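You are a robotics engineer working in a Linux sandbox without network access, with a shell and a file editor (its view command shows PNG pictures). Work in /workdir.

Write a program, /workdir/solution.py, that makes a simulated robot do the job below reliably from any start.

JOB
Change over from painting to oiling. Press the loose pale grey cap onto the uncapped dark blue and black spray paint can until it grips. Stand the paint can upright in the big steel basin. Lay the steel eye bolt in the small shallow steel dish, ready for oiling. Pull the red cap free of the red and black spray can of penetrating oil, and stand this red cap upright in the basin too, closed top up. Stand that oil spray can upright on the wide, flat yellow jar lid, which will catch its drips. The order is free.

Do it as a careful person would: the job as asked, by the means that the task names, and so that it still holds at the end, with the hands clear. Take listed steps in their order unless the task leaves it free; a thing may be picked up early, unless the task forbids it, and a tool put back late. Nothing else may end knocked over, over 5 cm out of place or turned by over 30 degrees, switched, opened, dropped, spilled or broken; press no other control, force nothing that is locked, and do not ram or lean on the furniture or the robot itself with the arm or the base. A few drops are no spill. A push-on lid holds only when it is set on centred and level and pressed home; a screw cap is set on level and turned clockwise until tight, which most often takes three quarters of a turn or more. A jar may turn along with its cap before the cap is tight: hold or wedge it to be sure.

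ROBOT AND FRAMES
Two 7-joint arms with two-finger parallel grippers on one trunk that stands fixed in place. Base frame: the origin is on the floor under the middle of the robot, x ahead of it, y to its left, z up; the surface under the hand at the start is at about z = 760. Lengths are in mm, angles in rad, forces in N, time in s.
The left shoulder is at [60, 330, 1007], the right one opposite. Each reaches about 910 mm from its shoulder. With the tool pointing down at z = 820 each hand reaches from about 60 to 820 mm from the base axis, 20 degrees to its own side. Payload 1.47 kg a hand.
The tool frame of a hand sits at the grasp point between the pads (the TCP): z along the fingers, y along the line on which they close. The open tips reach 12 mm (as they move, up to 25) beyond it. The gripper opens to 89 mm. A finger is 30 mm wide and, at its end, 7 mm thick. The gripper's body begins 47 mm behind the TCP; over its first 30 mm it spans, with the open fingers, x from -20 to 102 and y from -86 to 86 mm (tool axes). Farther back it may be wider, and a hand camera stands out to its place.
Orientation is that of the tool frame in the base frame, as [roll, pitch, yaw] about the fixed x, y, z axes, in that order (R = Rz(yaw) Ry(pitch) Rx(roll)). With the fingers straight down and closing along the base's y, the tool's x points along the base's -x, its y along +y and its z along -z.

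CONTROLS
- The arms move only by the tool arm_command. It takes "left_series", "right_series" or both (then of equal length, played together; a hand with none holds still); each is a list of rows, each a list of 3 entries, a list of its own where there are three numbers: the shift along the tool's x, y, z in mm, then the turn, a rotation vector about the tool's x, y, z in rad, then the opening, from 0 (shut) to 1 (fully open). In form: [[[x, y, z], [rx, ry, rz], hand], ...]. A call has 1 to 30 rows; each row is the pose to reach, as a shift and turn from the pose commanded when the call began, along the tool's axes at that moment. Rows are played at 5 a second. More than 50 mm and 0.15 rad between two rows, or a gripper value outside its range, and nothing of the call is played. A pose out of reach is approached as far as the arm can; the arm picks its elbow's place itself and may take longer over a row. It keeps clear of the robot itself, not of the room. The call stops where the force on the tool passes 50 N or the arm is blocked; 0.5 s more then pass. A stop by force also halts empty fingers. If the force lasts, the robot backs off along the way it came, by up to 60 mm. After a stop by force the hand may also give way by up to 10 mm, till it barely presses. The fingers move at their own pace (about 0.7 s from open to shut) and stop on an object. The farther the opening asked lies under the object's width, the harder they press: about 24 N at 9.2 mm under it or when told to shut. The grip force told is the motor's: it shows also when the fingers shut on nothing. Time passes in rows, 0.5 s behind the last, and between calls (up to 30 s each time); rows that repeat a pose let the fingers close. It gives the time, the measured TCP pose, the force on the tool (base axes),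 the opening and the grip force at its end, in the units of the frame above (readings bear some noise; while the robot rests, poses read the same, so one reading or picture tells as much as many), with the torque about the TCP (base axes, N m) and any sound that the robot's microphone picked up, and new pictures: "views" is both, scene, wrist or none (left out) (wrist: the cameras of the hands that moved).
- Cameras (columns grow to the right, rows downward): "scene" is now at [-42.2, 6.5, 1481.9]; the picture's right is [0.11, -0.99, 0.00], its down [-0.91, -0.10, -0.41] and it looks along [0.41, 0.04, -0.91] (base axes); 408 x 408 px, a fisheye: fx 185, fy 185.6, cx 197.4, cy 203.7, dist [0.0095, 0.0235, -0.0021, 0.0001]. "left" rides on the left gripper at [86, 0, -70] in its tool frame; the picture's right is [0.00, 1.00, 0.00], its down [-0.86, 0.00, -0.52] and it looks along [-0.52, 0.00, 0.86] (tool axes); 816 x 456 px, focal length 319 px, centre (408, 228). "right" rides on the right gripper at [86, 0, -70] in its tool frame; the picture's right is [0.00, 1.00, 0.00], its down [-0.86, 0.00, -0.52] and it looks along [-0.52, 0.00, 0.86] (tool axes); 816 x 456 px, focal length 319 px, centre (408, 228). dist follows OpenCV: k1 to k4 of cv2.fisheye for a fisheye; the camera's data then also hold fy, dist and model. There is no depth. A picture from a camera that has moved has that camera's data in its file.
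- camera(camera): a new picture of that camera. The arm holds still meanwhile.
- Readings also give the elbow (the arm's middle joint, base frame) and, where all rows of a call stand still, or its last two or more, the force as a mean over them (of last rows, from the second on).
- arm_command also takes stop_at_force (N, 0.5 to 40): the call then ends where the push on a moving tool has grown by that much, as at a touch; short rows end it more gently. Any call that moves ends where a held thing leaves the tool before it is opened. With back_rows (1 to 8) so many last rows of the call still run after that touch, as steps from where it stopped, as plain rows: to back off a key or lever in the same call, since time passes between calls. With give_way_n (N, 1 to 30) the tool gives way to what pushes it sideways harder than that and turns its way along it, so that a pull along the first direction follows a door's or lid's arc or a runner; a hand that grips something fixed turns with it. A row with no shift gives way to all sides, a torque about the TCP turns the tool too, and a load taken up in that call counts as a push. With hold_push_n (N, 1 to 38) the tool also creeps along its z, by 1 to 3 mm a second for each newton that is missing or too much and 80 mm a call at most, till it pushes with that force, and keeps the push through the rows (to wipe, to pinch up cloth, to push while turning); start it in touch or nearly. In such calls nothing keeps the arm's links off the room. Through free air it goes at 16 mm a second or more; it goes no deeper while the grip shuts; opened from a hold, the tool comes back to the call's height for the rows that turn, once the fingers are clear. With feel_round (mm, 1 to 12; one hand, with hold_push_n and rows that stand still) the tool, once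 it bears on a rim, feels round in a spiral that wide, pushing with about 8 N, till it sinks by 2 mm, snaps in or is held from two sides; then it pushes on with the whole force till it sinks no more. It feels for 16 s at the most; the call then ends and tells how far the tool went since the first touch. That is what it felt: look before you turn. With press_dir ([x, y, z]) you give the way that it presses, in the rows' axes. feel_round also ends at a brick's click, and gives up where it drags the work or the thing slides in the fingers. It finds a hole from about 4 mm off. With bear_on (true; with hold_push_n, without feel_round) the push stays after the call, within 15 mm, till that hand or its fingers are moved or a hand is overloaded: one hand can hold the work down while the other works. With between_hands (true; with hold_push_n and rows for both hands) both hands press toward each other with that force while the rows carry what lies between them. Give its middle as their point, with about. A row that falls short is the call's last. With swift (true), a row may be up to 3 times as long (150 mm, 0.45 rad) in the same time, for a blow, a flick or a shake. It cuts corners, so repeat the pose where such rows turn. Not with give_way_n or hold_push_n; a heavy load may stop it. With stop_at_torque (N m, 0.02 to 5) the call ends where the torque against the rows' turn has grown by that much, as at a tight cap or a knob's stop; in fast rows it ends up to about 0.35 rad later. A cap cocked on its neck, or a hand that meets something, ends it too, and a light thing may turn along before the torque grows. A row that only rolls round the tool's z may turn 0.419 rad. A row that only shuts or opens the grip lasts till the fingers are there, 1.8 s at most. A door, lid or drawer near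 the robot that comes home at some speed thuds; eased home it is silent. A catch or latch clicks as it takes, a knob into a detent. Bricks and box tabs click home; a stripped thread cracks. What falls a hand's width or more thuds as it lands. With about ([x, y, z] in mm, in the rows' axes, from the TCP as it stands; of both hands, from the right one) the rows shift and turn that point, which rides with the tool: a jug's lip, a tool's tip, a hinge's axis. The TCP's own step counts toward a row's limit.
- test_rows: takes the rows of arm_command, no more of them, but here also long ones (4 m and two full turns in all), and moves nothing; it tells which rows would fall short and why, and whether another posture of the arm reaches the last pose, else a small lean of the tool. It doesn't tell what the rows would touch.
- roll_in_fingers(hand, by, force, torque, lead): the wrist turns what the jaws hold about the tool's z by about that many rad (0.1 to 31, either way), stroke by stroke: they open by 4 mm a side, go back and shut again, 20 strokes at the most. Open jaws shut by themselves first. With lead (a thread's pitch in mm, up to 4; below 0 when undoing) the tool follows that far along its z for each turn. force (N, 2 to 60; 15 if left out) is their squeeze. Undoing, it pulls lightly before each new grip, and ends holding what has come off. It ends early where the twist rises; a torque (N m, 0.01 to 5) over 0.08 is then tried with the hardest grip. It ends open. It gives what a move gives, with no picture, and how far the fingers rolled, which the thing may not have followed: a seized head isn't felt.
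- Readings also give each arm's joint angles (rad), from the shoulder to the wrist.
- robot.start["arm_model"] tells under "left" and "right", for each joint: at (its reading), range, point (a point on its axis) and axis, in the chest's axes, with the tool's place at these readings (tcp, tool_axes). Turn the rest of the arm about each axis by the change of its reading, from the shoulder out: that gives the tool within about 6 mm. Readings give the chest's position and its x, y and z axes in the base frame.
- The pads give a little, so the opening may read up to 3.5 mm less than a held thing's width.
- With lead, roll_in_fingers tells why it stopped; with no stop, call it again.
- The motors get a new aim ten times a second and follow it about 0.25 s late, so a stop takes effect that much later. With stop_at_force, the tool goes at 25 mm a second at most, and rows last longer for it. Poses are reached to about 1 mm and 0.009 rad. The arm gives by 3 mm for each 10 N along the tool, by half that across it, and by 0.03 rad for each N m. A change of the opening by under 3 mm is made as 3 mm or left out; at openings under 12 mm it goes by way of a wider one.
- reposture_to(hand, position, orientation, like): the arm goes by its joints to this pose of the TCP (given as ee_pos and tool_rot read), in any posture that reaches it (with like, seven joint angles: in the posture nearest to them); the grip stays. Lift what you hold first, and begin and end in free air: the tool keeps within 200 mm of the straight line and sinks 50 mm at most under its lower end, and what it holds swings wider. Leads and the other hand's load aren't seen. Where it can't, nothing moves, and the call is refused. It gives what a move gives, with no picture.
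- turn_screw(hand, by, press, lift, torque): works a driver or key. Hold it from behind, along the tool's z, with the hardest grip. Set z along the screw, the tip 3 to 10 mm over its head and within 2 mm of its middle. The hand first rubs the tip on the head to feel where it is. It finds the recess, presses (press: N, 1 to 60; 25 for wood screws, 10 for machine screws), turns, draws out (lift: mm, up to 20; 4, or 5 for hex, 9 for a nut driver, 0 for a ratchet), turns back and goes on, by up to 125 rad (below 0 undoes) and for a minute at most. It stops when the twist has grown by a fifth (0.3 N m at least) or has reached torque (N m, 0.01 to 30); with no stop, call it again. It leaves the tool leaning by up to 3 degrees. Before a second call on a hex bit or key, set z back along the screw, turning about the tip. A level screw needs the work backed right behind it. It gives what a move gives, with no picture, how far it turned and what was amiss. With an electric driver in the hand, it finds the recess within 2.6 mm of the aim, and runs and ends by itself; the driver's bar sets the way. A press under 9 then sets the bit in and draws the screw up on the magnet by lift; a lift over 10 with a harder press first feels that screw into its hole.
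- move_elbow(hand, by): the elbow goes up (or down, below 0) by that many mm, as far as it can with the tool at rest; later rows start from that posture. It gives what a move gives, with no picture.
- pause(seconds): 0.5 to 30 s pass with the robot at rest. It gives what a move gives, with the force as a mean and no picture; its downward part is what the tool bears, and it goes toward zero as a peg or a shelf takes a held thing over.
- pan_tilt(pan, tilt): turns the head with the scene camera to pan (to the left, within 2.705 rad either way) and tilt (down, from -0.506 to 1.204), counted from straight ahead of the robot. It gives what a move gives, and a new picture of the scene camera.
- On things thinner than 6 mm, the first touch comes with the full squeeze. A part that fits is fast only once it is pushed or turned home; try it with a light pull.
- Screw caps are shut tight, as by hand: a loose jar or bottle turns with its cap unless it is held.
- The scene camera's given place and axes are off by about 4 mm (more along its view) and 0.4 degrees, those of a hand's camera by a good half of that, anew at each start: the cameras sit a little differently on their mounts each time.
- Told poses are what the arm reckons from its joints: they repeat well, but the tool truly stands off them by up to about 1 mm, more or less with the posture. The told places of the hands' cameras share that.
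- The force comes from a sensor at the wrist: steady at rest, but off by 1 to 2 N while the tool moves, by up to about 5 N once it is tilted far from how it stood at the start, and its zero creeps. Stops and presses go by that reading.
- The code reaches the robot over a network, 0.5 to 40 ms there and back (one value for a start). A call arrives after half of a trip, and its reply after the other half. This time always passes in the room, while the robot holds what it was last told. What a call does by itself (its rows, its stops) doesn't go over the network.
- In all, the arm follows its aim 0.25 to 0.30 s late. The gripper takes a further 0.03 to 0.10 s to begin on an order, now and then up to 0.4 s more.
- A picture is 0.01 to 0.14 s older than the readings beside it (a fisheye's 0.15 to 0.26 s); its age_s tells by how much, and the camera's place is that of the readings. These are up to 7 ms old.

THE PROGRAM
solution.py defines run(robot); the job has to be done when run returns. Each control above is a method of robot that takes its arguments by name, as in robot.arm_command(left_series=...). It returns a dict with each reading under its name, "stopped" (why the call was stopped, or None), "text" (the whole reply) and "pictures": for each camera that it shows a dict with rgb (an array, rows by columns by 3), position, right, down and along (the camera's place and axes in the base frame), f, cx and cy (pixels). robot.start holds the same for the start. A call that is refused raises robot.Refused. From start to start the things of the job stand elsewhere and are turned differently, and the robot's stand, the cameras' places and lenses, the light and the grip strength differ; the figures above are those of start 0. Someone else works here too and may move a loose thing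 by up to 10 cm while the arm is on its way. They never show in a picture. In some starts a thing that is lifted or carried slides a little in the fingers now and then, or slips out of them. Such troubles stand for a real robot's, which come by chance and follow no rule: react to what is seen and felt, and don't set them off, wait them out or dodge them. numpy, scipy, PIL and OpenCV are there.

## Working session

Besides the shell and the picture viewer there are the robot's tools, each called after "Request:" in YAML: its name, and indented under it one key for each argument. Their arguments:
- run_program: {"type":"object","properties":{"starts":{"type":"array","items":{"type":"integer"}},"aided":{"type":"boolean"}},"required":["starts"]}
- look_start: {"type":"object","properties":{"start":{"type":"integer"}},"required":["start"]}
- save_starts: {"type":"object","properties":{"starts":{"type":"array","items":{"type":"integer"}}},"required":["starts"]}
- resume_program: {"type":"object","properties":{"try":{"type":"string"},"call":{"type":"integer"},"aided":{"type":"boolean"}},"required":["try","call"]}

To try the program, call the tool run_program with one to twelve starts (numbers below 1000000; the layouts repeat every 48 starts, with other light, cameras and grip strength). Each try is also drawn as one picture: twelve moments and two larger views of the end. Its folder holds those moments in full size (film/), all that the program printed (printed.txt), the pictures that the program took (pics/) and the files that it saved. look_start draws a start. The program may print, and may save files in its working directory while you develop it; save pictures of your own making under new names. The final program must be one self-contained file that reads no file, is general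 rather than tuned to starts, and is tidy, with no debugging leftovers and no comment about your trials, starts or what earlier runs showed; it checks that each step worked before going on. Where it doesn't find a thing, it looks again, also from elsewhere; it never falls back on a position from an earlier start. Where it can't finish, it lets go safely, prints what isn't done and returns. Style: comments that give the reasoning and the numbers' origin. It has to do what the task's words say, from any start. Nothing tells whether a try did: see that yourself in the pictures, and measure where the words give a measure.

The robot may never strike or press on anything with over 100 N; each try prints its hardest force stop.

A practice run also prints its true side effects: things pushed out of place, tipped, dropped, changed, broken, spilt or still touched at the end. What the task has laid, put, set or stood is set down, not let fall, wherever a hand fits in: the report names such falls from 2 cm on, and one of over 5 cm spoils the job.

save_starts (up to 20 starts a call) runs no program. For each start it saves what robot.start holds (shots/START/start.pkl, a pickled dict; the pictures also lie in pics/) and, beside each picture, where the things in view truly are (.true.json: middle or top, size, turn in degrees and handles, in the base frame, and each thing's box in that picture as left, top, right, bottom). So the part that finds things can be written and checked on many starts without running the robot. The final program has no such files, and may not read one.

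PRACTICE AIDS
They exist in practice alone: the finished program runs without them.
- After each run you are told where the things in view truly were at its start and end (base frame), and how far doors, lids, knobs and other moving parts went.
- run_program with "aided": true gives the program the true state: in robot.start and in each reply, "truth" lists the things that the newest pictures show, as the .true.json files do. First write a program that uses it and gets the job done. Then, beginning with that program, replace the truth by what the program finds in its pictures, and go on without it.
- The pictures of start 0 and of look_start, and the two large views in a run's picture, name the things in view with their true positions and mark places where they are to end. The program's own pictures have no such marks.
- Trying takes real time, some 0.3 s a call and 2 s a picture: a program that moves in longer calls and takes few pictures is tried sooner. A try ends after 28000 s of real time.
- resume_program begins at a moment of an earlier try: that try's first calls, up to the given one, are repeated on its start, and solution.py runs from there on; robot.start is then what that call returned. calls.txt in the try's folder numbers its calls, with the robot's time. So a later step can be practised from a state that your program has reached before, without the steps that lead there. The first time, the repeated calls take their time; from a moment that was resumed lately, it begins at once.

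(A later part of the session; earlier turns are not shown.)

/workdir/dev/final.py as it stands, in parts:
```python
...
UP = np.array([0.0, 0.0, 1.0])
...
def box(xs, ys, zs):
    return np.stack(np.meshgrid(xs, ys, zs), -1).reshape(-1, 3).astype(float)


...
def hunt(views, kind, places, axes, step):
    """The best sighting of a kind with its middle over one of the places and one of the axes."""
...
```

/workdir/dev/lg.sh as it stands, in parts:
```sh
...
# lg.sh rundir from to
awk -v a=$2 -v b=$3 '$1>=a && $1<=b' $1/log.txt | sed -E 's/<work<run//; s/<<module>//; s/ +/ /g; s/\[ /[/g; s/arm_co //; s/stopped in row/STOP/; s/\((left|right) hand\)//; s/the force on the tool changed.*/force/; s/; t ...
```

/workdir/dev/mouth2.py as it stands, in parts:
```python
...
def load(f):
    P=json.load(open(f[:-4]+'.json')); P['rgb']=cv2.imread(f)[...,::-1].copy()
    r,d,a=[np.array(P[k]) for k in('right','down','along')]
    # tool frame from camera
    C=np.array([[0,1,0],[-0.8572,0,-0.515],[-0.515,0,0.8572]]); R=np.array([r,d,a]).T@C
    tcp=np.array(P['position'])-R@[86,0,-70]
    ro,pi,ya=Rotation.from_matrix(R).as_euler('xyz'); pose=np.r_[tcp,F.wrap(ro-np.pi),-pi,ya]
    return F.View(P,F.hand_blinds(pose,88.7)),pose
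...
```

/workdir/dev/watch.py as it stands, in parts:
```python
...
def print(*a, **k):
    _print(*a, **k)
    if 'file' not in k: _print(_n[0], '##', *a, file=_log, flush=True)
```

View /workdir/dev/m.png

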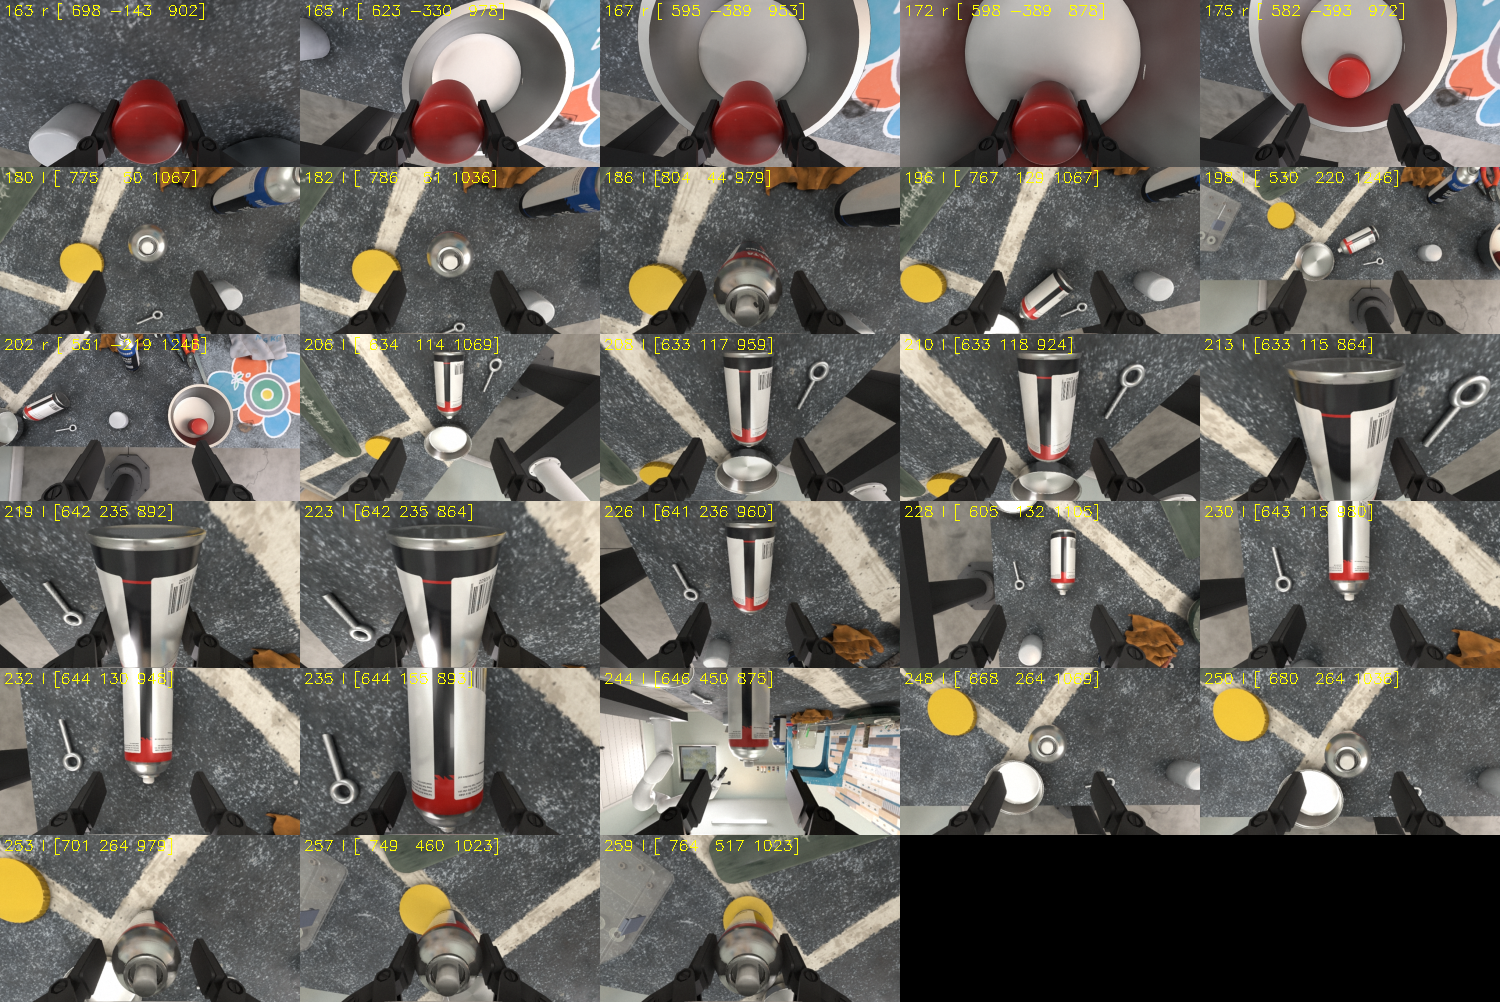

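```bash
cd /workdir; cp solution.py dev/final_v5.py; cat > dev/probe.py <<'E'
import numpy as np
def run(robot):
    S=robot.start
    for s in('left','right'):
        print(s,S[s+'_ee_pos'],np.degrees(S[s+'_tool_rot']).round(),'F',S[s+'_contact_force'],'gap',S[s+'_finger_gap'])
    print('stopped',S.get('stopped'))
    T={}
    for c in('scene','left','right'):
        for t in robot.camera(camera=c).get('truth') or []:
            if any(k in t['name'] for k in('can','lid','basin','bolt','dish')) and 'case' not in t['name']: T[t['name'],round(min(t['size'])/3)]=t
    for (n,_),t in T.items(): print(n,{k:v for k,v in t.items() if k not in('name','box','handles')})
E
cp dev/probe.py solution.py
```

```text
(no output)
```

Request:
resume_program:
  try: "runs/048_start1063"
  call: 41
  aided: true

```text
start 1063: the program ran to its end; ended at 75 s after 3 calls; force stops 0; side effects: lubricant can/cap is still touched; picture: runs/049_start1063/film.png
truly, at the start (base frame, mm): spray can middle [789.0, -145.0, 849.0], turned -100.0 degrees; steel basin middle [620.0, -330.0, 797.0], turned -90.0 degrees; eye bolt middle [513.0, 119.0, 764.0], turned 101.0 degrees; steel parts dish middle [519.0, 352.0, 781.0], turned -113.0 degrees; penetrating oil can middle [750.0, 57.0, 841.0], turned 30.0 degrees; lid middle [750.0, 57.0, 913.0], turned 30.0 degrees; yellow jar lid middle [730.0, 250.0, 768.0], turned -90.0 degrees; lid middle [550.0, -100.0, 786.0], turned -90.0 degrees
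truly, at the end (base frame, mm): spray can middle [789.0, -145.0, 849.0], turned -100.0 degrees; steel basin middle [620.0, -330.0, 797.0], turned -90.0 degrees; eye bolt middle [513.0, 119.0, 764.0], turned 101.0 degrees; steel parts dish middle [519.0, 352.0, 781.0], turned -113.0 degrees; penetrating oil can middle [750.0, 57.0, 841.0], turned 30.0 degrees; lid middle [670.0, -81.0, 783.0], turned 13.0 degrees; yellow jar lid middle [730.0, 250.0, 768.0], turned -90.0 degrees; lid middle [550.0, -100.0, 786.0], turned -90.0 degrees; top middle drawer unit drawer middle [700.0, -72.0, 627.0], slid to 0.0 (shut 0.0, open 455.0); brown rag middle [917.0, -101.0, 774.0], its own corners [[850.0, -7.0, 761.0], [846.0, -158.0, 761.0], [964.0, -152.0, 761.0], [997.0, -85.0, 761.0]], 45% lying open; second middle drawer unit drawer middle [700.0, -72.0, 502.0], slid to 0.0 (shut 0.0, open 455.0); pry bar middle [758.0, -438.0, 767.0], turned -162.0 degrees; yellow screwdriver middle [1061.0, -229.0, 770.0], turned 4.0 degrees; plastic jar middle [1015.0, -333.0, 850.0], turned -90.0 degrees; green fan motor middle [1093.0, -8.0, 790.0], turned -90.0 degrees; third middle drawer unit drawer middle [700.0, -72.0, 377.0], slid to 0.0 (shut 0.0, open 455.0)
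truly, parts that move: top middle drawer unit drawer slides from 0 (shut) to 455 (open) mm: 0 at the start, 0 to 0 on the way, 0 at the end; second middle drawer unit drawer slides from 0 (shut) to 455 (open) mm: 0 at the start, 0 to 0 on the way, 0 at the end; blue pliers handle turns from 0 (shut) to 32 (open) degrees: 0 at the start, 0 to 0 on the way, 0 at the end; third middle drawer unit drawer slides from 0 (shut) to 455 (open) mm: 0 at the start, 0 to 0 on the way, 0 at the end
left [420.4, 520.1, 1140.0] [-180.  -30.   -0.] F [-0.6, 0.7, -0.6] gap 88.7
right [659.0, -88.8, 819.8] [-180.  -30.   38.] F [-2.6, 6.0, 20.7] gap 59.7
stopped None
spray can {'centre': [789.0, -145.0, 849.0], 'size': [66.0, 66.0, 179.0], 'yaw': -100.0, 'tilt': 0, 'foot_top_z': [760.0, 939.0]}
steel basin {'centre': [620.0, -330.0, 797.0], 'size': [232.0, 226.0, 75.0], 'yaw': -90.0, 'tilt': 0, 'foot_top_z': [760.0, 835.0]}
eye bolt {'centre': [513.0, 119.0, 764.0], 'size': [85.0, 32.0, 8.0], 'yaw': 101.0, 'tilt': 0, 'foot_top_z': [760.0, 768.0]}
steel parts dish {'centre': [519.0, 352.0, 781.0], 'size': [150.0, 146.0, 42.0], 'yaw': -113.0, 'tilt': 0, 'foot_top_z': [760.0, 802.0]}
penetrating oil can {'centre': [750.0, 57.0, 841.0], 'size': [66.0, 66.0, 162.0], 'yaw': 30.0, 'tilt': 0, 'foot_top_z': [760.0, 921.0]}
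lid {'centre': [670.0, -81.0, 783.0], 'size': [66.0, 66.0, 46.0], 'yaw': 13.0, 'tilt': 0, 'foot_top_z': [760.0, 806.0]}
yellow jar lid {'centre': [730.0, 250.0, 768.0], 'size': [112.0, 111.0, 16.0], 'yaw': -90.0, 'tilt': 0, 'foot_top_z': [760.0, 776.0]}
lid {'centre': [550.0, -100.0, 786.0], 'size': [66.0, 66.0, 51.0], 'yaw': -90.0, 'tilt': 0, 'foot_top_z': [760.0, 811.0]}
```

Request:
resume_program:
  try: "runs/048_start1063"
  call: 189
  aided: true

```text
start 1063: the program ran to its end; ended at 263 s after 3 calls; force stops 0; side effects: basin was pushed out of place; lubricant can is still touched; picture: runs/050_start1063/film.png
truly, at the start (base frame, mm): spray can middle [789.0, -145.0, 849.0], turned -100.0 degrees; steel basin middle [620.0, -330.0, 797.0], turned -90.0 degrees; eye bolt middle [513.0, 119.0, 764.0], turned 101.0 degrees; steel parts dish middle [519.0, 352.0, 781.0], turned -113.0 degrees; penetrating oil can middle [750.0, 57.0, 841.0], turned 30.0 degrees; lid middle [750.0, 57.0, 913.0], turned 30.0 degrees; yellow jar lid middle [730.0, 250.0, 768.0], turned -90.0 degrees; lid middle [550.0, -100.0, 786.0], turned -90.0 degrees
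truly, at the end (base frame, mm): spray can middle [789.0, -145.0, 849.0], turned -100.0 degrees; steel basin middle [564.0, -402.0, 797.0], turned -122.0 degrees; eye bolt middle [513.0, 119.0, 764.0], turned 101.0 degrees; steel parts dish middle [519.0, 352.0, 781.0], turned -113.0 degrees; penetrating oil can middle [730.0, 249.0, 884.0], turned 30.0 degrees; lid middle [531.0, -408.0, 787.0], turned -48.0 degrees; yellow jar lid middle [730.0, 250.0, 768.0], turned -90.0 degrees; dusty green fan blade middle [949.0, 384.0, 764.0], turned 123.0 degrees; lid middle [550.0, -100.0, 786.0], turned -90.0 degrees; brown rag middle [917.0, -101.0, 774.0], its own corners [[850.0, -7.0, 761.0], [846.0, -158.0, 761.0], [964.0, -152.0, 761.0], [997.0, -85.0, 761.0]], 45% lying open; top middle drawer unit drawer middle [700.0, -72.0, 627.0], slid to 0.0 (shut 0.0, open 455.0)
truly, parts that move: top middle drawer unit drawer slides from 0 (shut) to 455 (open) mm: 0 at the start, 0 to 0 on the way, 0 at the end; second middle drawer unit drawer slides from 0 (shut) to 455 (open) mm: 0 at the start, 0 to 0 on the way, 0 at the end; third middle drawer unit drawer slides from 0 (shut) to 455 (open) mm: 0 at the start, 0 to 0 on the way, 0 at the end
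left [729.0, 251.0, 927.7] [180. -20. -15.] F [-0.4, 0.2, -3.4] gap 65.3
right [420.1, -520.0, 1140.4] [-180.  -30.    0.] F [0.7, 0.4, -0.1] gap 88.7
stopped None
spray can {'centre': [789.0, -145.0, 849.0], 'size': [66.0, 66.0, 179.0], 'yaw': -100.0, 'tilt': 0, 'foot_top_z': [760.0, 939.0]}
steel basin {'centre': [564.0, -402.0, 797.0], 'size': [232.0, 226.0, 75.0], 'yaw': -122.0, 'tilt': 0, 'foot_top_z': [760.0, 835.0]}
eye bolt {'centre': [513.0, 119.0, 764.0], 'size': [85.0, 32.0, 8.0], 'yaw': 101.0, 'tilt': 0, 'foot_top_z': [760.0, 768.0]}
steel parts dish {'centre': [519.0, 352.0, 781.0], 'size': [150.0, 146.0, 42.0], 'yaw': -113.0, 'tilt': 0, 'foot_top_z': [760.0, 802.0]}
penetrating oil can {'centre': [730.0, 249.0, 884.0], 'size': [66.0, 66.0, 162.0], 'yaw': 30.0, 'tilt': 0, 'foot_top_z': [804.0, 965.0]}
lid {'centre': [531.0, -408.0, 787.0], 'size': [66.0, 66.0, 46.0], 'yaw': -48.0, 'tilt': 0, 'foot_top_z': [764.0, 809.0]}
yellow jar lid {'centre': [730.0, 250.0, 768.0], 'size': [112.0, 111.0, 16.0], 'yaw': -90.0, 'tilt': 0, 'foot_top_z': [760.0, 776.0]}
lid {'centre': [550.0, -100.0, 786.0], 'size': [66.0, 66.0, 51.0], 'yaw': -90.0, 'tilt': 0, 'foot_top_z': [760.0, 811.0]}
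```

```bash
cd /workdir; cat > dev/lidtrack.py <<'E'
import sys,glob,json,numpy as np,cv2
sys.path.insert(0,'dev'); from mouth2 import F,load
d='runs/048_start1063'; fs=sorted(glob.glob(d+'/pics/*.png'))
cams=[int(l.split()[0]) for l in open(d+'/calls.txt') if l.split()[3]=='camera']; fs=fs[-len(cams):]
for c,f in zip(cams,fs):
    if not 180<=c<=260: continue
    v,pose=load(f); g=F.box(np.arange(600,850,8),np.arange(150,620,8),[760.])
    s=F.hunt([v],'yellow lid',g,F.UP[None],8.)
    print(c,pose[:3].round(),np.degrees(pose[3:]).round(),s.thing.foot.round() if s.score>0.3 else '',round(float(s.score),2))
E
python dev/lidtrack.py
```

```text
180 [719.  65. 972.] [  0.  20. -15.] [730. 250. 760.] 0.66
182 [731.  66. 941.] [  0.  20. -15.] [730. 250. 760.] 0.67
186 [749.  59. 884.] [  0.  20. -15.] [731. 248. 760.] 0.57
196 [712. 143. 972.] [ -0.  20. -15.] [711. 500. 760.] 0.66
198 [ 500.  220. 1139.] [-0. 35.  0.] [708. 503. 760.] 0.75
202 [ 500. -220. 1140.] [-0. 35.  0.]  0.06
206 [595. 191. 999.] [ -0.   0. -63.]  0.08
208 [594. 194. 890.] [ -0.  -0. -63.]  0.07
210 [594. 195. 855.] [ -0.  -0. -63.]  0.07
213 [594. 192. 795.] [ -0.  -0. -63.]  0.05
219 [641. 149. 823.] [ 0. -0. 89.]  0.07
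223 [641. 149. 795.] [ 0. -0. 90.]  0.07
226 [641. 150. 890.] [ 0. -0. 90.]  0.03
228 [ 605.   83. 1006.] [-0. 25. 90.]  0.03
230 [642.  67. 881.] [-0. 25. 90.]  0.04
232 [644.  82. 849.] [-0. 25. 90.]  0.04
235 [644. 107. 794.] [-0. 25. 90.]  0.04
244 [646. 350. 924.] [  0. -65.  90.]  0.05
248 [611. 264. 974.] [ 0. 20. -0.] [707. 502. 760.] 0.59
250 [623. 264. 941.] [ 0. 20. -0.] [708. 502. 760.] 0.56
253 [644. 264. 884.] [ 0. 20. -0.] [708. 502. 760.] 0.51
257 [694. 448. 928.] [-0. 20. 11.] [708. 506. 760.] 0.5
259 [708. 503. 928.] [-0. 20. 15.] [708. 507. 760.] 0.34
```

```bash
cd /workdir; cp dev/final_v5.py solution.py; python - <<'E'
import cv2
im=cv2.imread('runs/048_start1063/film/08_261s.png'); print(im.shape)
h=im.shape[0]; c=im[int(h*.1):int(h*.5),int(h*.1):int(h*.7)]
cv2.imwrite('dev/m.png',cv2.resize(c,(900,600),interpolation=cv2.INTER_CUBIC))
E
grep -h -B3 -A3 -E "weigh" runs/0[34]*/log.txt 2>/dev/null | grep -E "carry|weigh" | sed -E 's/<work<run//; s/ +/ /g; s/\[ /[/g; s/arm_co //; s/stopped in row/STOP/; s/\((left|right) hand\)//; s/; the commanded.*//' | cut -c1-230 | tail -24
```

```text
(400, 640, 3)
25 t51.3 l 15 carry<bring<set_down<transfer [708. 161.5 947.8] [0. 20. -15.] F [0.2 0.6 0.2] gap 66.5 0.2 capped oil can STOP 6 : the force on the tool changed by as much as was asked
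26 t52.4 l 5 feel<weigh<carry<bring [708.2 161.6 948.1] [0. 20. -15.] F [-0.1 0.8 0.6] gap 66.0 27.7 capped oil can STOP 3 : the force on the tool changed by as much as was asked
27 t53.4 l 1 set_opening<release<weigh<carry [708.2 161.5 948.1] [0. 20. -15.] F [-0.1 0.2 0.1] gap 88.8 0.1 - 
28 t54.7 l 3 move<release<weigh<carry [676.5 170.1 1037.9] [0. 20. -15.] F [-0.2 0.4 0. ] gap 88.8 0.0 - 
123 t197.6 r 5 feel<weigh<take<transfer [532.3 -0.8 968.8] [0. 20. 30.] F [-1.2 0.7 -1. ] gap 64.8 27.7 capped paint can STOP 3 : the force on the tool changed by as much as was asked
124 t198.6 r 1 set_opening<release<weigh<take [532.4 -2. 969.2] [0. 20. 30.] F [-0.9 0.2 -0.2] gap 88.8 0.0 - 
125 t200.0 r 3 move<release<weigh<take [504.4 -18.3 1058.2] [0. 20. 30.] F [-0.9 -0.3 -0.3] gap 88.8 0.1 - 
154 t235.4 r 10 carry<bring<set_down<transfer [530.8 -20.7 968.1] [0. 20. 28.] F [-1.2 0.3 -0.2] gap 65.6 0.1 capped paint can STOP 3 : the force on the tool changed by as much as was asked
155 t236.3 r 5 feel<weigh<carry<bring [530.2 -19.7 968. ] [0. 20. 28.] F [-1.3 0.3 0. ] gap 64.8 27.8 capped paint can STOP 2 : the force on the tool changed by as much as was asked
156 t237.2 r 1 set_opening<release<weigh<carry [530.3 -20.7 967.9] [0. 20. 28.] F [-1.2 -0.1 -0.1] gap 88.8 0.0 - 
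157 t238.5 r 3 move<release<weigh<carry [502.1 -35.4 1056.9] [-0. 20. 28.] F [-1.3 -0.2 -0.8] gap 88.8 0.1 - 
110 t173.3 r 5 feel<weigh<take<transfer [621.8 -113.3 968.6] [-0. 20. 15.] F [0.5 -0.3 -0.8] gap 64.7 27.6 capped paint can STOP 3 : the force on the tool changed by as much as was asked
111 t174.2 r 1 set_opening<release<weigh<take [621.9 -113.2 968.7] [-0. 19. 15.] F [0.3 0.2 0.5] gap 88.9 0.1 - 
112 t175.4 r 3 move<release<weigh<take [591.3 -121.1 1058.5] [-0. 19. 15.] F [0.3 0. 0.3] gap 88.9 0.1 - 
111 t173.7 r 5 feel<weigh<take<transfer [741.2 -83. 969.6] [0. 20. 15.] F [0.1 -0.4 0.4] gap 64.8 27.0 capped paint can STOP 4 : the force on the tool changed by as much as was asked
112 t174.7 r 1 set_opening<release<weigh<take [740. -82.3 969.2] [0. 19. 15.] F [-0.1 0. -0.1] gap 88.7 0.0 - 
113 t176.1 r 3 move<release<weigh<take [709.3 -91.5 1059.4] [0. 20. 15.] F [-0.1 0.2 0. ] gap 88.7 0.0 - 
133 t206.2 r 5 feel<weigh<take<transfer [662.5 55.8 969.7] [0. 20. 30.] F [0.2 0.6 -1.6] gap 64.8 21.9 capped paint can STOP 3 : the force on the tool changed by as much as was asked
134 t207.2 r 1 set_opening<release<weigh<take [662.5 55.9 969.9] [0. 20. 30.] F [-0.3 0.5 -0.3] gap 88.8 0.1 - 
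135 t208.4 r 3 move<release<weigh<take [634.1 39.5 1059.1] [-0. 20. 30.] F [-0.5 -0.1 0.8] gap 88.8 0.0 - 
```

View /workdir/dev/m.png

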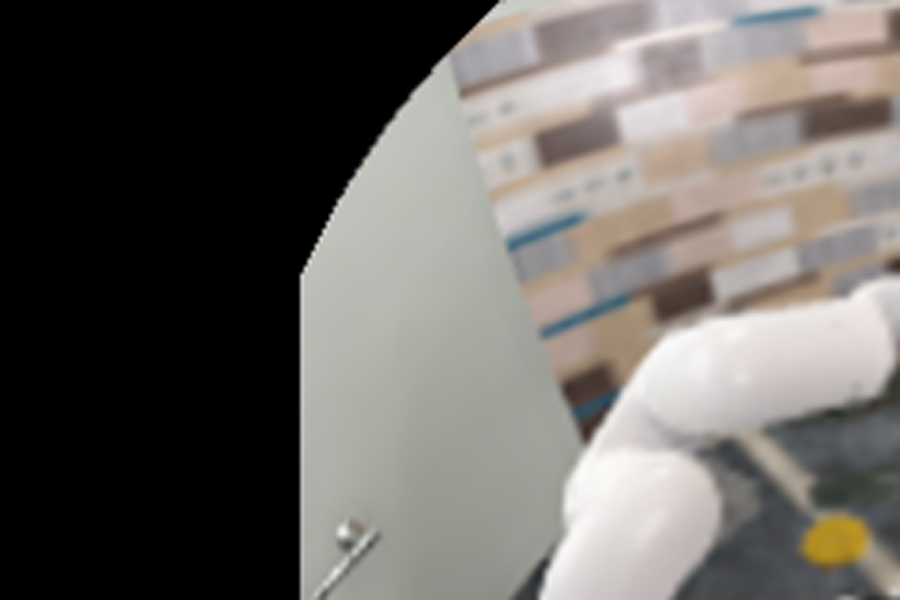

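```bash
cd /workdir && wc -l src/*.py && cat src/1_things.py src/2_arm.py
```

```text
  197 src/1_things.py
  260 src/2_arm.py
  335 src/3_sight.py
  144 src/3b_scene.py
  271 src/4_plan.py
  550 src/5_job.py
 1757 total
"""Change over from painting to oiling.

The program keeps a model of where the things of the job are, found by fitting
their known shapes to the pictures of the two hand cameras.  A loop picks the
first part of the job that the model shows as not done, plans it against that
model, and looks again before each grasp and after each release.  So a thing
that was moved, or that slipped from the fingers, is simply found and taken anew.

Lengths are in mm and angles in rad, in the base frame unless said otherwise.
"""
import math
import re
from collections import Counter, namedtuple

import cv2
import numpy as np
from scipy.spatial import ConvexHull, cKDTree
from scipy.spatial.transform import Rotation

BENCH = 760.0  # height of the work surface, from the job's description
UP = np.array([0.0, 0.0, 1.0])
DEG = math.pi / 180


class Trouble(Exception):
    """A step did not go as planned; the job goes on after a fresh look."""


class Changed(Trouble):
    """Something is not where the plan had it; this is no failure, the plan is made anew."""


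class Dropped(Trouble):
    """A load has left the fingers."""

    def __init__(self, kind, arm):
        super().__init__(f"the {kind} slipped from the fingers")
        self.kind, self.arm = kind, arm


class OutOfReach(Trouble):
    """No grasp or no place was found for a thing."""

    def __init__(self, name):
        super().__init__(f"no hand can do that with the {name}")
        self.name = name


def bearing(vector):
    vector = np.asarray(vector)
    return np.arctan2(vector[..., 1], vector[..., 0])


def level(angle):
    """The level unit vector(s) with this bearing."""
    return np.stack([np.cos(angle), np.sin(angle), np.zeros_like(angle)], -1)


def wrap(angle):
    return (angle + np.pi) % (2 * np.pi) - np.pi


def apart(a, b):
    """Distance as seen from above."""
    return np.linalg.norm(np.asarray(a)[..., :2] - np.asarray(b)[..., :2], axis=-1)


def unit(vector):
    return vector / (np.linalg.norm(vector, axis=-1, keepdims=True) + 1e-9)


def square_to(axis):
    """Two unit vectors square to each axis and to each other; the first is level."""
    first = unit(np.cross(axis, UP + [1e-5, 0, 0]))
    return first, np.cross(axis, first)


# ---------------------------------------------------------------------------
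# The things.  Outer sizes are the objects' own; rims, steps and labels were
# measured in close pictures.
# ---------------------------------------------------------------------------

# radius, length: the cylinder that holds the shape.  grip: where along the axis
# the TCP goes.  floor: the height at which things stand on or in it.  walls: for
# a vessel, (inner radius, height) of its stepped inside.
Shape = namedtuple("Shape", "radius length grip floor walls", defaults=(None, None, None))
SHAPES = {
    # A bare can is held 39 under its nozzle: the palm, 47 behind the TCP, stays
    # off the nozzle and the pads still reach the cylinder below the dome.
    "paint can": Shape(33, 179, 140),
    "oil can": Shape(33, 162, 123),
    # A cap is held so high that the tips, up to 25 under the TCP, end above its rim.
    "capped paint can": Shape(33, 199, 179),
    "capped oil can": Shape(33, 176, 159),
    "grey cap": Shape(33, 51, 31),
    "red cap": Shape(33, 46, 29),
    # The bolt's foot is the middle of its eye; it is held on the shank beside the eye.
    "eye bolt": Shape(16, 69, 36),
    "yellow lid": Shape(56, 16, floor=16),
    "basin": Shape(116, 75, floor=5, walls=((85, 25), (91, 50), (98, 75))),
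    "dish": Shape(75, 42, floor=14, walls=((65, 42),)),
}
CAP_OF = {"paint can": "grey cap", "oil can": "red cap"}
BOLT_RADIUS = 4.0  # of the wire of eye and shank


class Thing:
    """A shape somewhere: the middle of its foot and the unit axis from foot to top."""

    def __init__(self, kind, foot, axis=UP):
        self.kind = kind
        self.shape = SHAPES[kind]
        self.foot = np.array(foot, float)
        self.axis = np.array(axis, float)

    def at(self, height):
        return self.foot + height * self.axis

    @property
    def middle(self):
        return self.at(self.shape.length / 2)

    @property
    def lying(self):
        return abs(self.axis[2]) < 0.5

    @property
    def toppled(self):
        return self.axis[2] < 0.5 and self.kind != "eye bolt"

    @property
    def base(self):
        """The point under its middle, on what it rests on."""
        if self.kind == "eye bolt":
            return self.at((self.shape.length - self.shape.radius) / 2) - BOLT_RADIUS * UP
        return self.middle - UP * (self.shape.radius if self.lying else self.shape.length / 2)

    def settled(self):
        """The same thing with its axis truly level or plumb."""
        axis = level(bearing(self.axis)) if self.lying else UP * np.sign(self.axis[2])
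        return Thing(self.kind, self.middle - axis * self.shape.length / 2, axis)

    def into_tool(self, pose):
        turn = rotation(pose)
        return Thing(self.kind, (self.foot - pose[:3]) @ turn, self.axis @ turn)

    def out_of_tool(self, pose):
        turn = rotation(pose)
        return Thing(self.kind, pose[:3] + turn @ self.foot, turn @ self.axis)

    def points(self):
        """Points on its surface, close enough together to test for collisions."""
        heights = np.linspace(0, self.shape.length, 2 + int(self.shape.length / 30))
        first, second = square_to(self.axis)
        if self.kind == "eye bolt":
            heights[0] = -self.shape.radius
        radius = BOLT_RADIUS if self.kind == "eye bolt" else self.shape.radius
        angles = np.arange(12)[:, None] * 30 * DEG
        ring = radius * (np.cos(angles) * first + np.sin(angles) * second)
        return (self.foot + heights[:, None, None] * self.axis + ring).reshape(-1, 3)

    def prisms(self, points):
        """The thing as upright prisms: for each, the points' level distance and its top."""
        radius, length, _, _, walls = self.shape
        if walls:
            out = apart(points, self.foot)
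            return [(np.maximum(inner - out, out - radius), self.foot[2] + top)
                    for inner, top in walls]
        if not self.lying:
            return [(apart(points, self.middle) - radius,
                     max(self.foot[2], self.at(length)[2]))]
        way = level(bearing(self.axis))
        offset = points - self.middle
        half = np.ptp(self.points() @ way) / 2 + (radius / 2 if self.kind == "eye bolt" else 0)
        beside = np.maximum(abs(offset @ way) - half, abs(offset @ np.cross(UP, way)) - radius)
        return [(beside, self.points()[:, 2].max())]


def clearance(points, things):
    """The least distance between the points (last axis but one) and any of the things."""
    least = np.full(points.shape[:-1], 1e3)
    for thing in things:
        for beside, top in thing.prisms(points):
            gap = np.hypot(np.maximum(beside, 0), np.maximum(points[..., 2] - top, 0))
            least = np.minimum(least, gap)
    return least.min(-1)


def lift_needed(points, things, margin):
    """How far the points must rise to clear the bench and the things that are within the margin."""
    floor = np.full(points.shape[:-1], BENCH)
    for thing in things:
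        for beside, top in thing.prisms(points):
            floor = np.where(beside < margin, np.maximum(floor, top), floor)
    return (floor - points[..., 2]).max(-1)


# ---------------------------------------------------------------------------
# The arms.  A pose is [x, y, z, tilt, lean, heading]: at zero angles the fingers
# point down with the camera on the +x side; heading turns the hand about the
# vertical, lean swings the fingers toward the camera's side, tilt swings them
# sideways.  Without tilt the fingers close along a level line.
# ---------------------------------------------------------------------------

FULL_OPENING = 89.0
FULL_SQUEEZE = 12.0  # asked this far under a thing's width, the grip is at its hardest
FREE_STEP, TURN_STEP = 40.0, 0.13  # a row, safely under its limits of 50 and 0.15
CARRY_STEP = 18.0  # a row; at this speed a can that slips lands without tipping over
TRAVEL_HEIGHT = BENCH + 250  # the tips pass 25 over the tallest thing, the capped paint can


def rotation(pose):
    pose = np.asarray(pose, float)
    angles = np.stack([np.pi + pose[..., 3], -pose[..., 4], pose[..., 5]], -1)
    turns = Rotation.from_euler("xyz", angles.reshape(-1, 3)).as_matrix()
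    return turns.reshape(pose.shape[:-1] + (3, 3))


def placed(points, poses):
    """Points of the tool frame in the base frame, for each pose."""
    poses = np.asarray(poses)
    return poses[..., None, :3] + points @ np.swapaxes(rotation(poses), -1, -2)


def shifted(poses, by):
    poses = np.array(poses, float)
    poses[..., :3] += by
    return poses


def backed(poses, distance):
    """The poses drawn back along the fingers."""
    return shifted(poses, -distance * rotation(poses)[..., 2])


def between(waypoints, step):
    """Poses along the waypoints, one for each row, without the first."""
    poses = []
    for a, b in zip(waypoints[:-1], waypoints[1:]):
        count = max(np.linalg.norm(b[:3] - a[:3]) / step, abs(b[3:] - a[3:]).sum() / TURN_STEP)
        poses += list(np.linspace(a, b, math.ceil(count) + 1)[1:])
    return np.array(poses or [waypoints[-1]])


def tip_reach(gap):
    """How far the tips stand beyond the TCP (measured by touching the bench)."""
    return np.interp(gap, [25, 45, 66, 89], [25.0, 23.6, 19.6, 12.3])


def box(xs, ys, zs):
    return np.stack(np.meshgrid(xs, ys, zs), -1).reshape(-1, 3).astype(float)


def hand_points(gap):
    """The hand's outline in the tool frame, measured with the other hand's camera."""
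    tip, half = tip_reach(gap), gap / 2
    knuckle = np.interp(gap, [30, 66, 89], [66, 80, 86]), np.interp(gap, [30, 89], [-48, -70])
    side = np.vstack([
        box([-15, 15], [half, half + 7], [tip]),
        box([-15, 15], [half + 13], [tip - 12, tip - 30, tip - 48]),
        box([0], [knuckle[0]], [knuckle[1]]),
        box([0], [(knuckle[0] + half + 13) / 2], [(knuckle[1] + tip - 48) / 2]),
        box([-25, 25], [17, 52], [-47]),
        box([-36, 36], [20, 48], [-85, -120, -150]),
        box([-58], [18], [-84, -122]),
        box([-33, 33], [22], [-185]),
        box([0], [45], [-185]),
        np.array([[98, 14, -69], [111, 14, -87], [75, 14, -83], [88, 14, -101], [60, 5, -111]]),
    ])
    return np.vstack([side, side * [1, -1, 1]])


class Chain:
    """One arm's kinematics, from the model that the robot gives; works on many poses at once."""

    LIMIT_MARGIN = 0.12  # kept from each joint's stops
    LEAST_BEND = 0.8  # the elbow is straight at 0.4, where the arm no longer follows well
    # A wrist bent farther back than this does not straighten on the way out: the
    # forearm rolls over instead, and in that posture the arm reaches less far.
    LEAST_PITCH = -0.15

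    def __init__(self, start, side):
        model, chest = start["arm_model"][side], np.array(start["chest position"])
        self.at = np.array(model["at"])
        self.points, self.axes = np.array(model["point"]) + chest, unit(np.array(model["axis"]))
        self.tcp, self.tool = np.array(model["tcp"]) + chest, np.array(model["tool_axes"]).T
        self.low, self.high = np.array(model["range"]).T + [[self.LIMIT_MARGIN], [-self.LIMIT_MARGIN]]
        self.low[3] = self.LEAST_BEND
        self.shoulder = self.points[0]
        self.sense = self.axes[0, 2]  # the two arms count their rolling joints opposite ways

    def forward(self, joints):
        turn, shift = np.tile(np.eye(3), (len(joints), 1, 1)), np.zeros((len(joints), 3))
        points, axes = [], []
        for point, axis, angle in zip(self.points, self.axes, (joints - self.at).T):
            points.append(turn @ point + shift)
            axes.append(turn @ axis)
            turn = turn @ Rotation.from_rotvec(angle[:, None] * axis).as_matrix()
            shift = points[-1] - turn @ point
        return turn @ self.tcp + shift, turn @ self.tool, np.stack(points, 1), np.stack(axes, 1)

    def outward(self, places):
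        return bearing(np.asarray(places)[..., :3] - self.shoulder)

    def solve(self, poses, wrist_up=False, slack=1.2):
        """Joint angles for the poses, elbow up, and whether each pose is reached within the slack.

        With wrist_up the forearm is rolled so that the wrist rides above a level hand.
        """
        poses = np.atleast_2d(poses)
        outward = self.outward(poses)
        joints = np.tile([0, 0.3, 0, 1.9, 0, 0, 0], (len(poses), 1))  # first guess: half stretched out
        joints[:, 0] = self.sense * outward
        joints[:, 5] = 0.9 - poses[:, 4] * np.cos(poses[:, 5] - outward)
        joints[:, 6] = self.sense * (outward - poses[:, 5])
        if wrist_up:
            joints[:, [1, 4, 5, 6]] = 0.6, 1.7, 1.3, -2.6
        joints = np.clip(joints, self.low, self.high)
        wanted = rotation(poses)
        for _ in range(30):  # damped least squares; 300 mm count as much as one radian
            tcp, tool, points, axes = self.forward(joints)
            twist = Rotation.from_matrix(wanted @ np.swapaxes(tool, 1, 2)).as_rotvec()
            error = np.hstack([(poses[:, :3] - tcp) / 300, twist])
            reached = np.linalg.norm(error, axis=1) < slack / 300
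            if reached.all():
                break
            rates = np.concatenate([np.cross(axes, tcp[:, None] - points) / 300, axes], 2)
            normal = np.swapaxes(rates, 1, 2) @ rates + 0.003 * np.eye(6)
            step = (rates @ np.linalg.solve(normal, error[..., None]))[..., 0]
            step /= np.maximum(1, abs(step).max(1, keepdims=True) / 0.35)
            joints = np.clip(joints + step, self.low, self.high)
        return joints, reached

    def wrist_points(self, joints):
        """The underside of the wrist and the forearm, which are about 50 in radius."""
        points = self.forward(joints)[2]
        elbow, wrist, flange = points[:, 3], points[:, 4], points[:, 6]
        spine = np.stack([wrist + (flange - wrist) / 2, wrist, wrist + (elbow - wrist) / 4], 1)
        skin = 50 * unit(np.vstack([box([-1, 0, 1], [-1, 0, 1], [-1]), box([-1, 1], [-1, 1], [0])]))
        return (spine[:, :, None] + skin).reshape(len(joints), -1, 3)


class Arm:
    """One arm: moves it by absolute poses and keeps track of what it holds."""

    def __init__(self, robot, side, readings):
        self.robot, self.side, self.readings = robot, side, readings
        self.chain = Chain(robot.start, side)
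        self.pose = np.zeros(6)  # the commanded pose, from which a call's rows count
        self.pose = self.measured()
        self.opening = FULL_OPENING
        self.load = None  # the held Thing, in the tool frame
        self.tare = 0.0  # the upward force that it read before it took that load
        self.heard = set()  # the sounds that its calls have told of
        self.unreached = []  # poses that it fell short of, whatever the model says
        self.sign = math.copysign(1, self.chain.shoulder[1])  # of y on its own side
        # Parked high and so far to its own side that the other hand may cross over.
        self.home = np.array([420, self.sign * 520, BENCH + 380, 0, 30 * DEG, 0])
        self.parked = False

    def read(self, name):
        return np.array(self.readings[f"{self.side}_{name}"], float)

    @property
    def gap(self):
        return float(self.read("finger_gap"))

    @property
    def grips(self):
        """Fingers that are told to squeeze stop short only if something is between them."""
        return self.gap >= self.opening + 3

    @property
    def weight(self):
        return self.tare - self.read("contact_force")[2]

    @property
    def bent_back(self):
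        return self.read("joint angles")[5] < Chain.LEAST_PITCH

    def measured(self):
        roll, pitch, yaw = self.read("tool_rot")
        heading = self.pose[5] + wrap(yaw - self.pose[5])
        return np.r_[self.read("ee_pos"), wrap(roll - np.pi), -pitch, heading]

    def call(self, control, **arguments):
        try:
            reply = getattr(self.robot, control)(**arguments)
        except self.robot.Refused as refusal:
            raise Trouble(f"the {self.side} arm refused {control}: {refusal}") from None
        self.readings.update(reply)
        for sounds in re.findall(r"heard: ([a-z, ]*)", reply["text"]):
            self.heard.update(re.findall(r"\w+", sounds))
        return reply

    def play(self, poses, **options):
        """Runs through the poses, one a row.  Returns why it was stopped, if it was."""
        for first in range(0, len(poses), 22):  # 22 rows turn by less than half a turn
            rows = poses[first:first + 22]
            base = rotation(self.pose)
            shifts = (rows[:, :3] - self.pose[:3]) @ base
            turns = Rotation.from_matrix(base.T @ rotation(rows)).as_rotvec()
            series = [[shift.tolist(), turn.tolist(), self.opening / FULL_OPENING]
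                      for shift, turn in zip(shifts, turns)]
            reply = self.call("arm_command", **{f"{self.side}_series": series}, **options)
            self.parked = False
            self.pose = self.measured() if reply["stopped"] else rows[-1].copy()
            if self.load and not self.grips:
                kind, self.load = self.load.kind, None
                raise Dropped(kind, self)
            if reply["stopped"]:
                break
        return reply["stopped"]

    def move(self, *waypoints, within=3.0):
        """Moves through free air, more slowly with a load, and checks that it got there.

        Poses are reached to about 1 and 0.009 rad; three or four times that is a true miss.
        """
        for _ in range(3):
            stopped = self.play(between([self.pose, *waypoints], CARRY_STEP if self.load else FREE_STEP))
            if stopped:
                raise Trouble(f"the {self.side} arm was stopped: {stopped}")
            miss = self.measured() - self.pose
            if np.linalg.norm(miss[:3]) < within and abs(miss[3:]).max() < 0.025:
                return
            self.pose, waypoints = self.measured(), waypoints[-1:]
        if np.linalg.norm(miss[:3]) > 4 or abs(miss[3:]).max() > 0.04:
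            self.unreached.append(waypoints[-1])
            raise Trouble(f"the {self.side} arm fell short of its aim")

    def feel(self, pose, force, step=2.0):
        """Creeps toward the pose; tells whether a touch of this force ended the way."""
        return bool(self.play(between([self.pose, pose], step), stop_at_force=force))

    def set_opening(self, opening):
        self.opening = float(np.clip(opening, 0, FULL_OPENING))
        self.play(self.pose[None])

    def reposture(self, pose, wrist_up=False):
        """Goes to a pose in free air by the joints, into a known posture."""
        joints, _ = self.chain.solve(pose, wrist_up)
        reply = self.call("reposture_to", hand=self.side, position=pose[:3].tolist(),
                          orientation=[wrap(np.pi + pose[3]), -pose[4], wrap(pose[5])],
                          like=joints[0].tolist())
        self.pose = pose.copy()
        self.parked = False
        if reply["stopped"] or np.linalg.norm(self.measured()[:3] - pose[:3]) > 5:
            self.pose = self.measured()
            raise Trouble(f"the {self.side} arm did not reach its posture")

    def points(self):
        """The hand and its load, in the tool frame."""
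        hand = hand_points(self.gap)
        return np.vstack([hand, self.load.points()]) if self.load else hand
```

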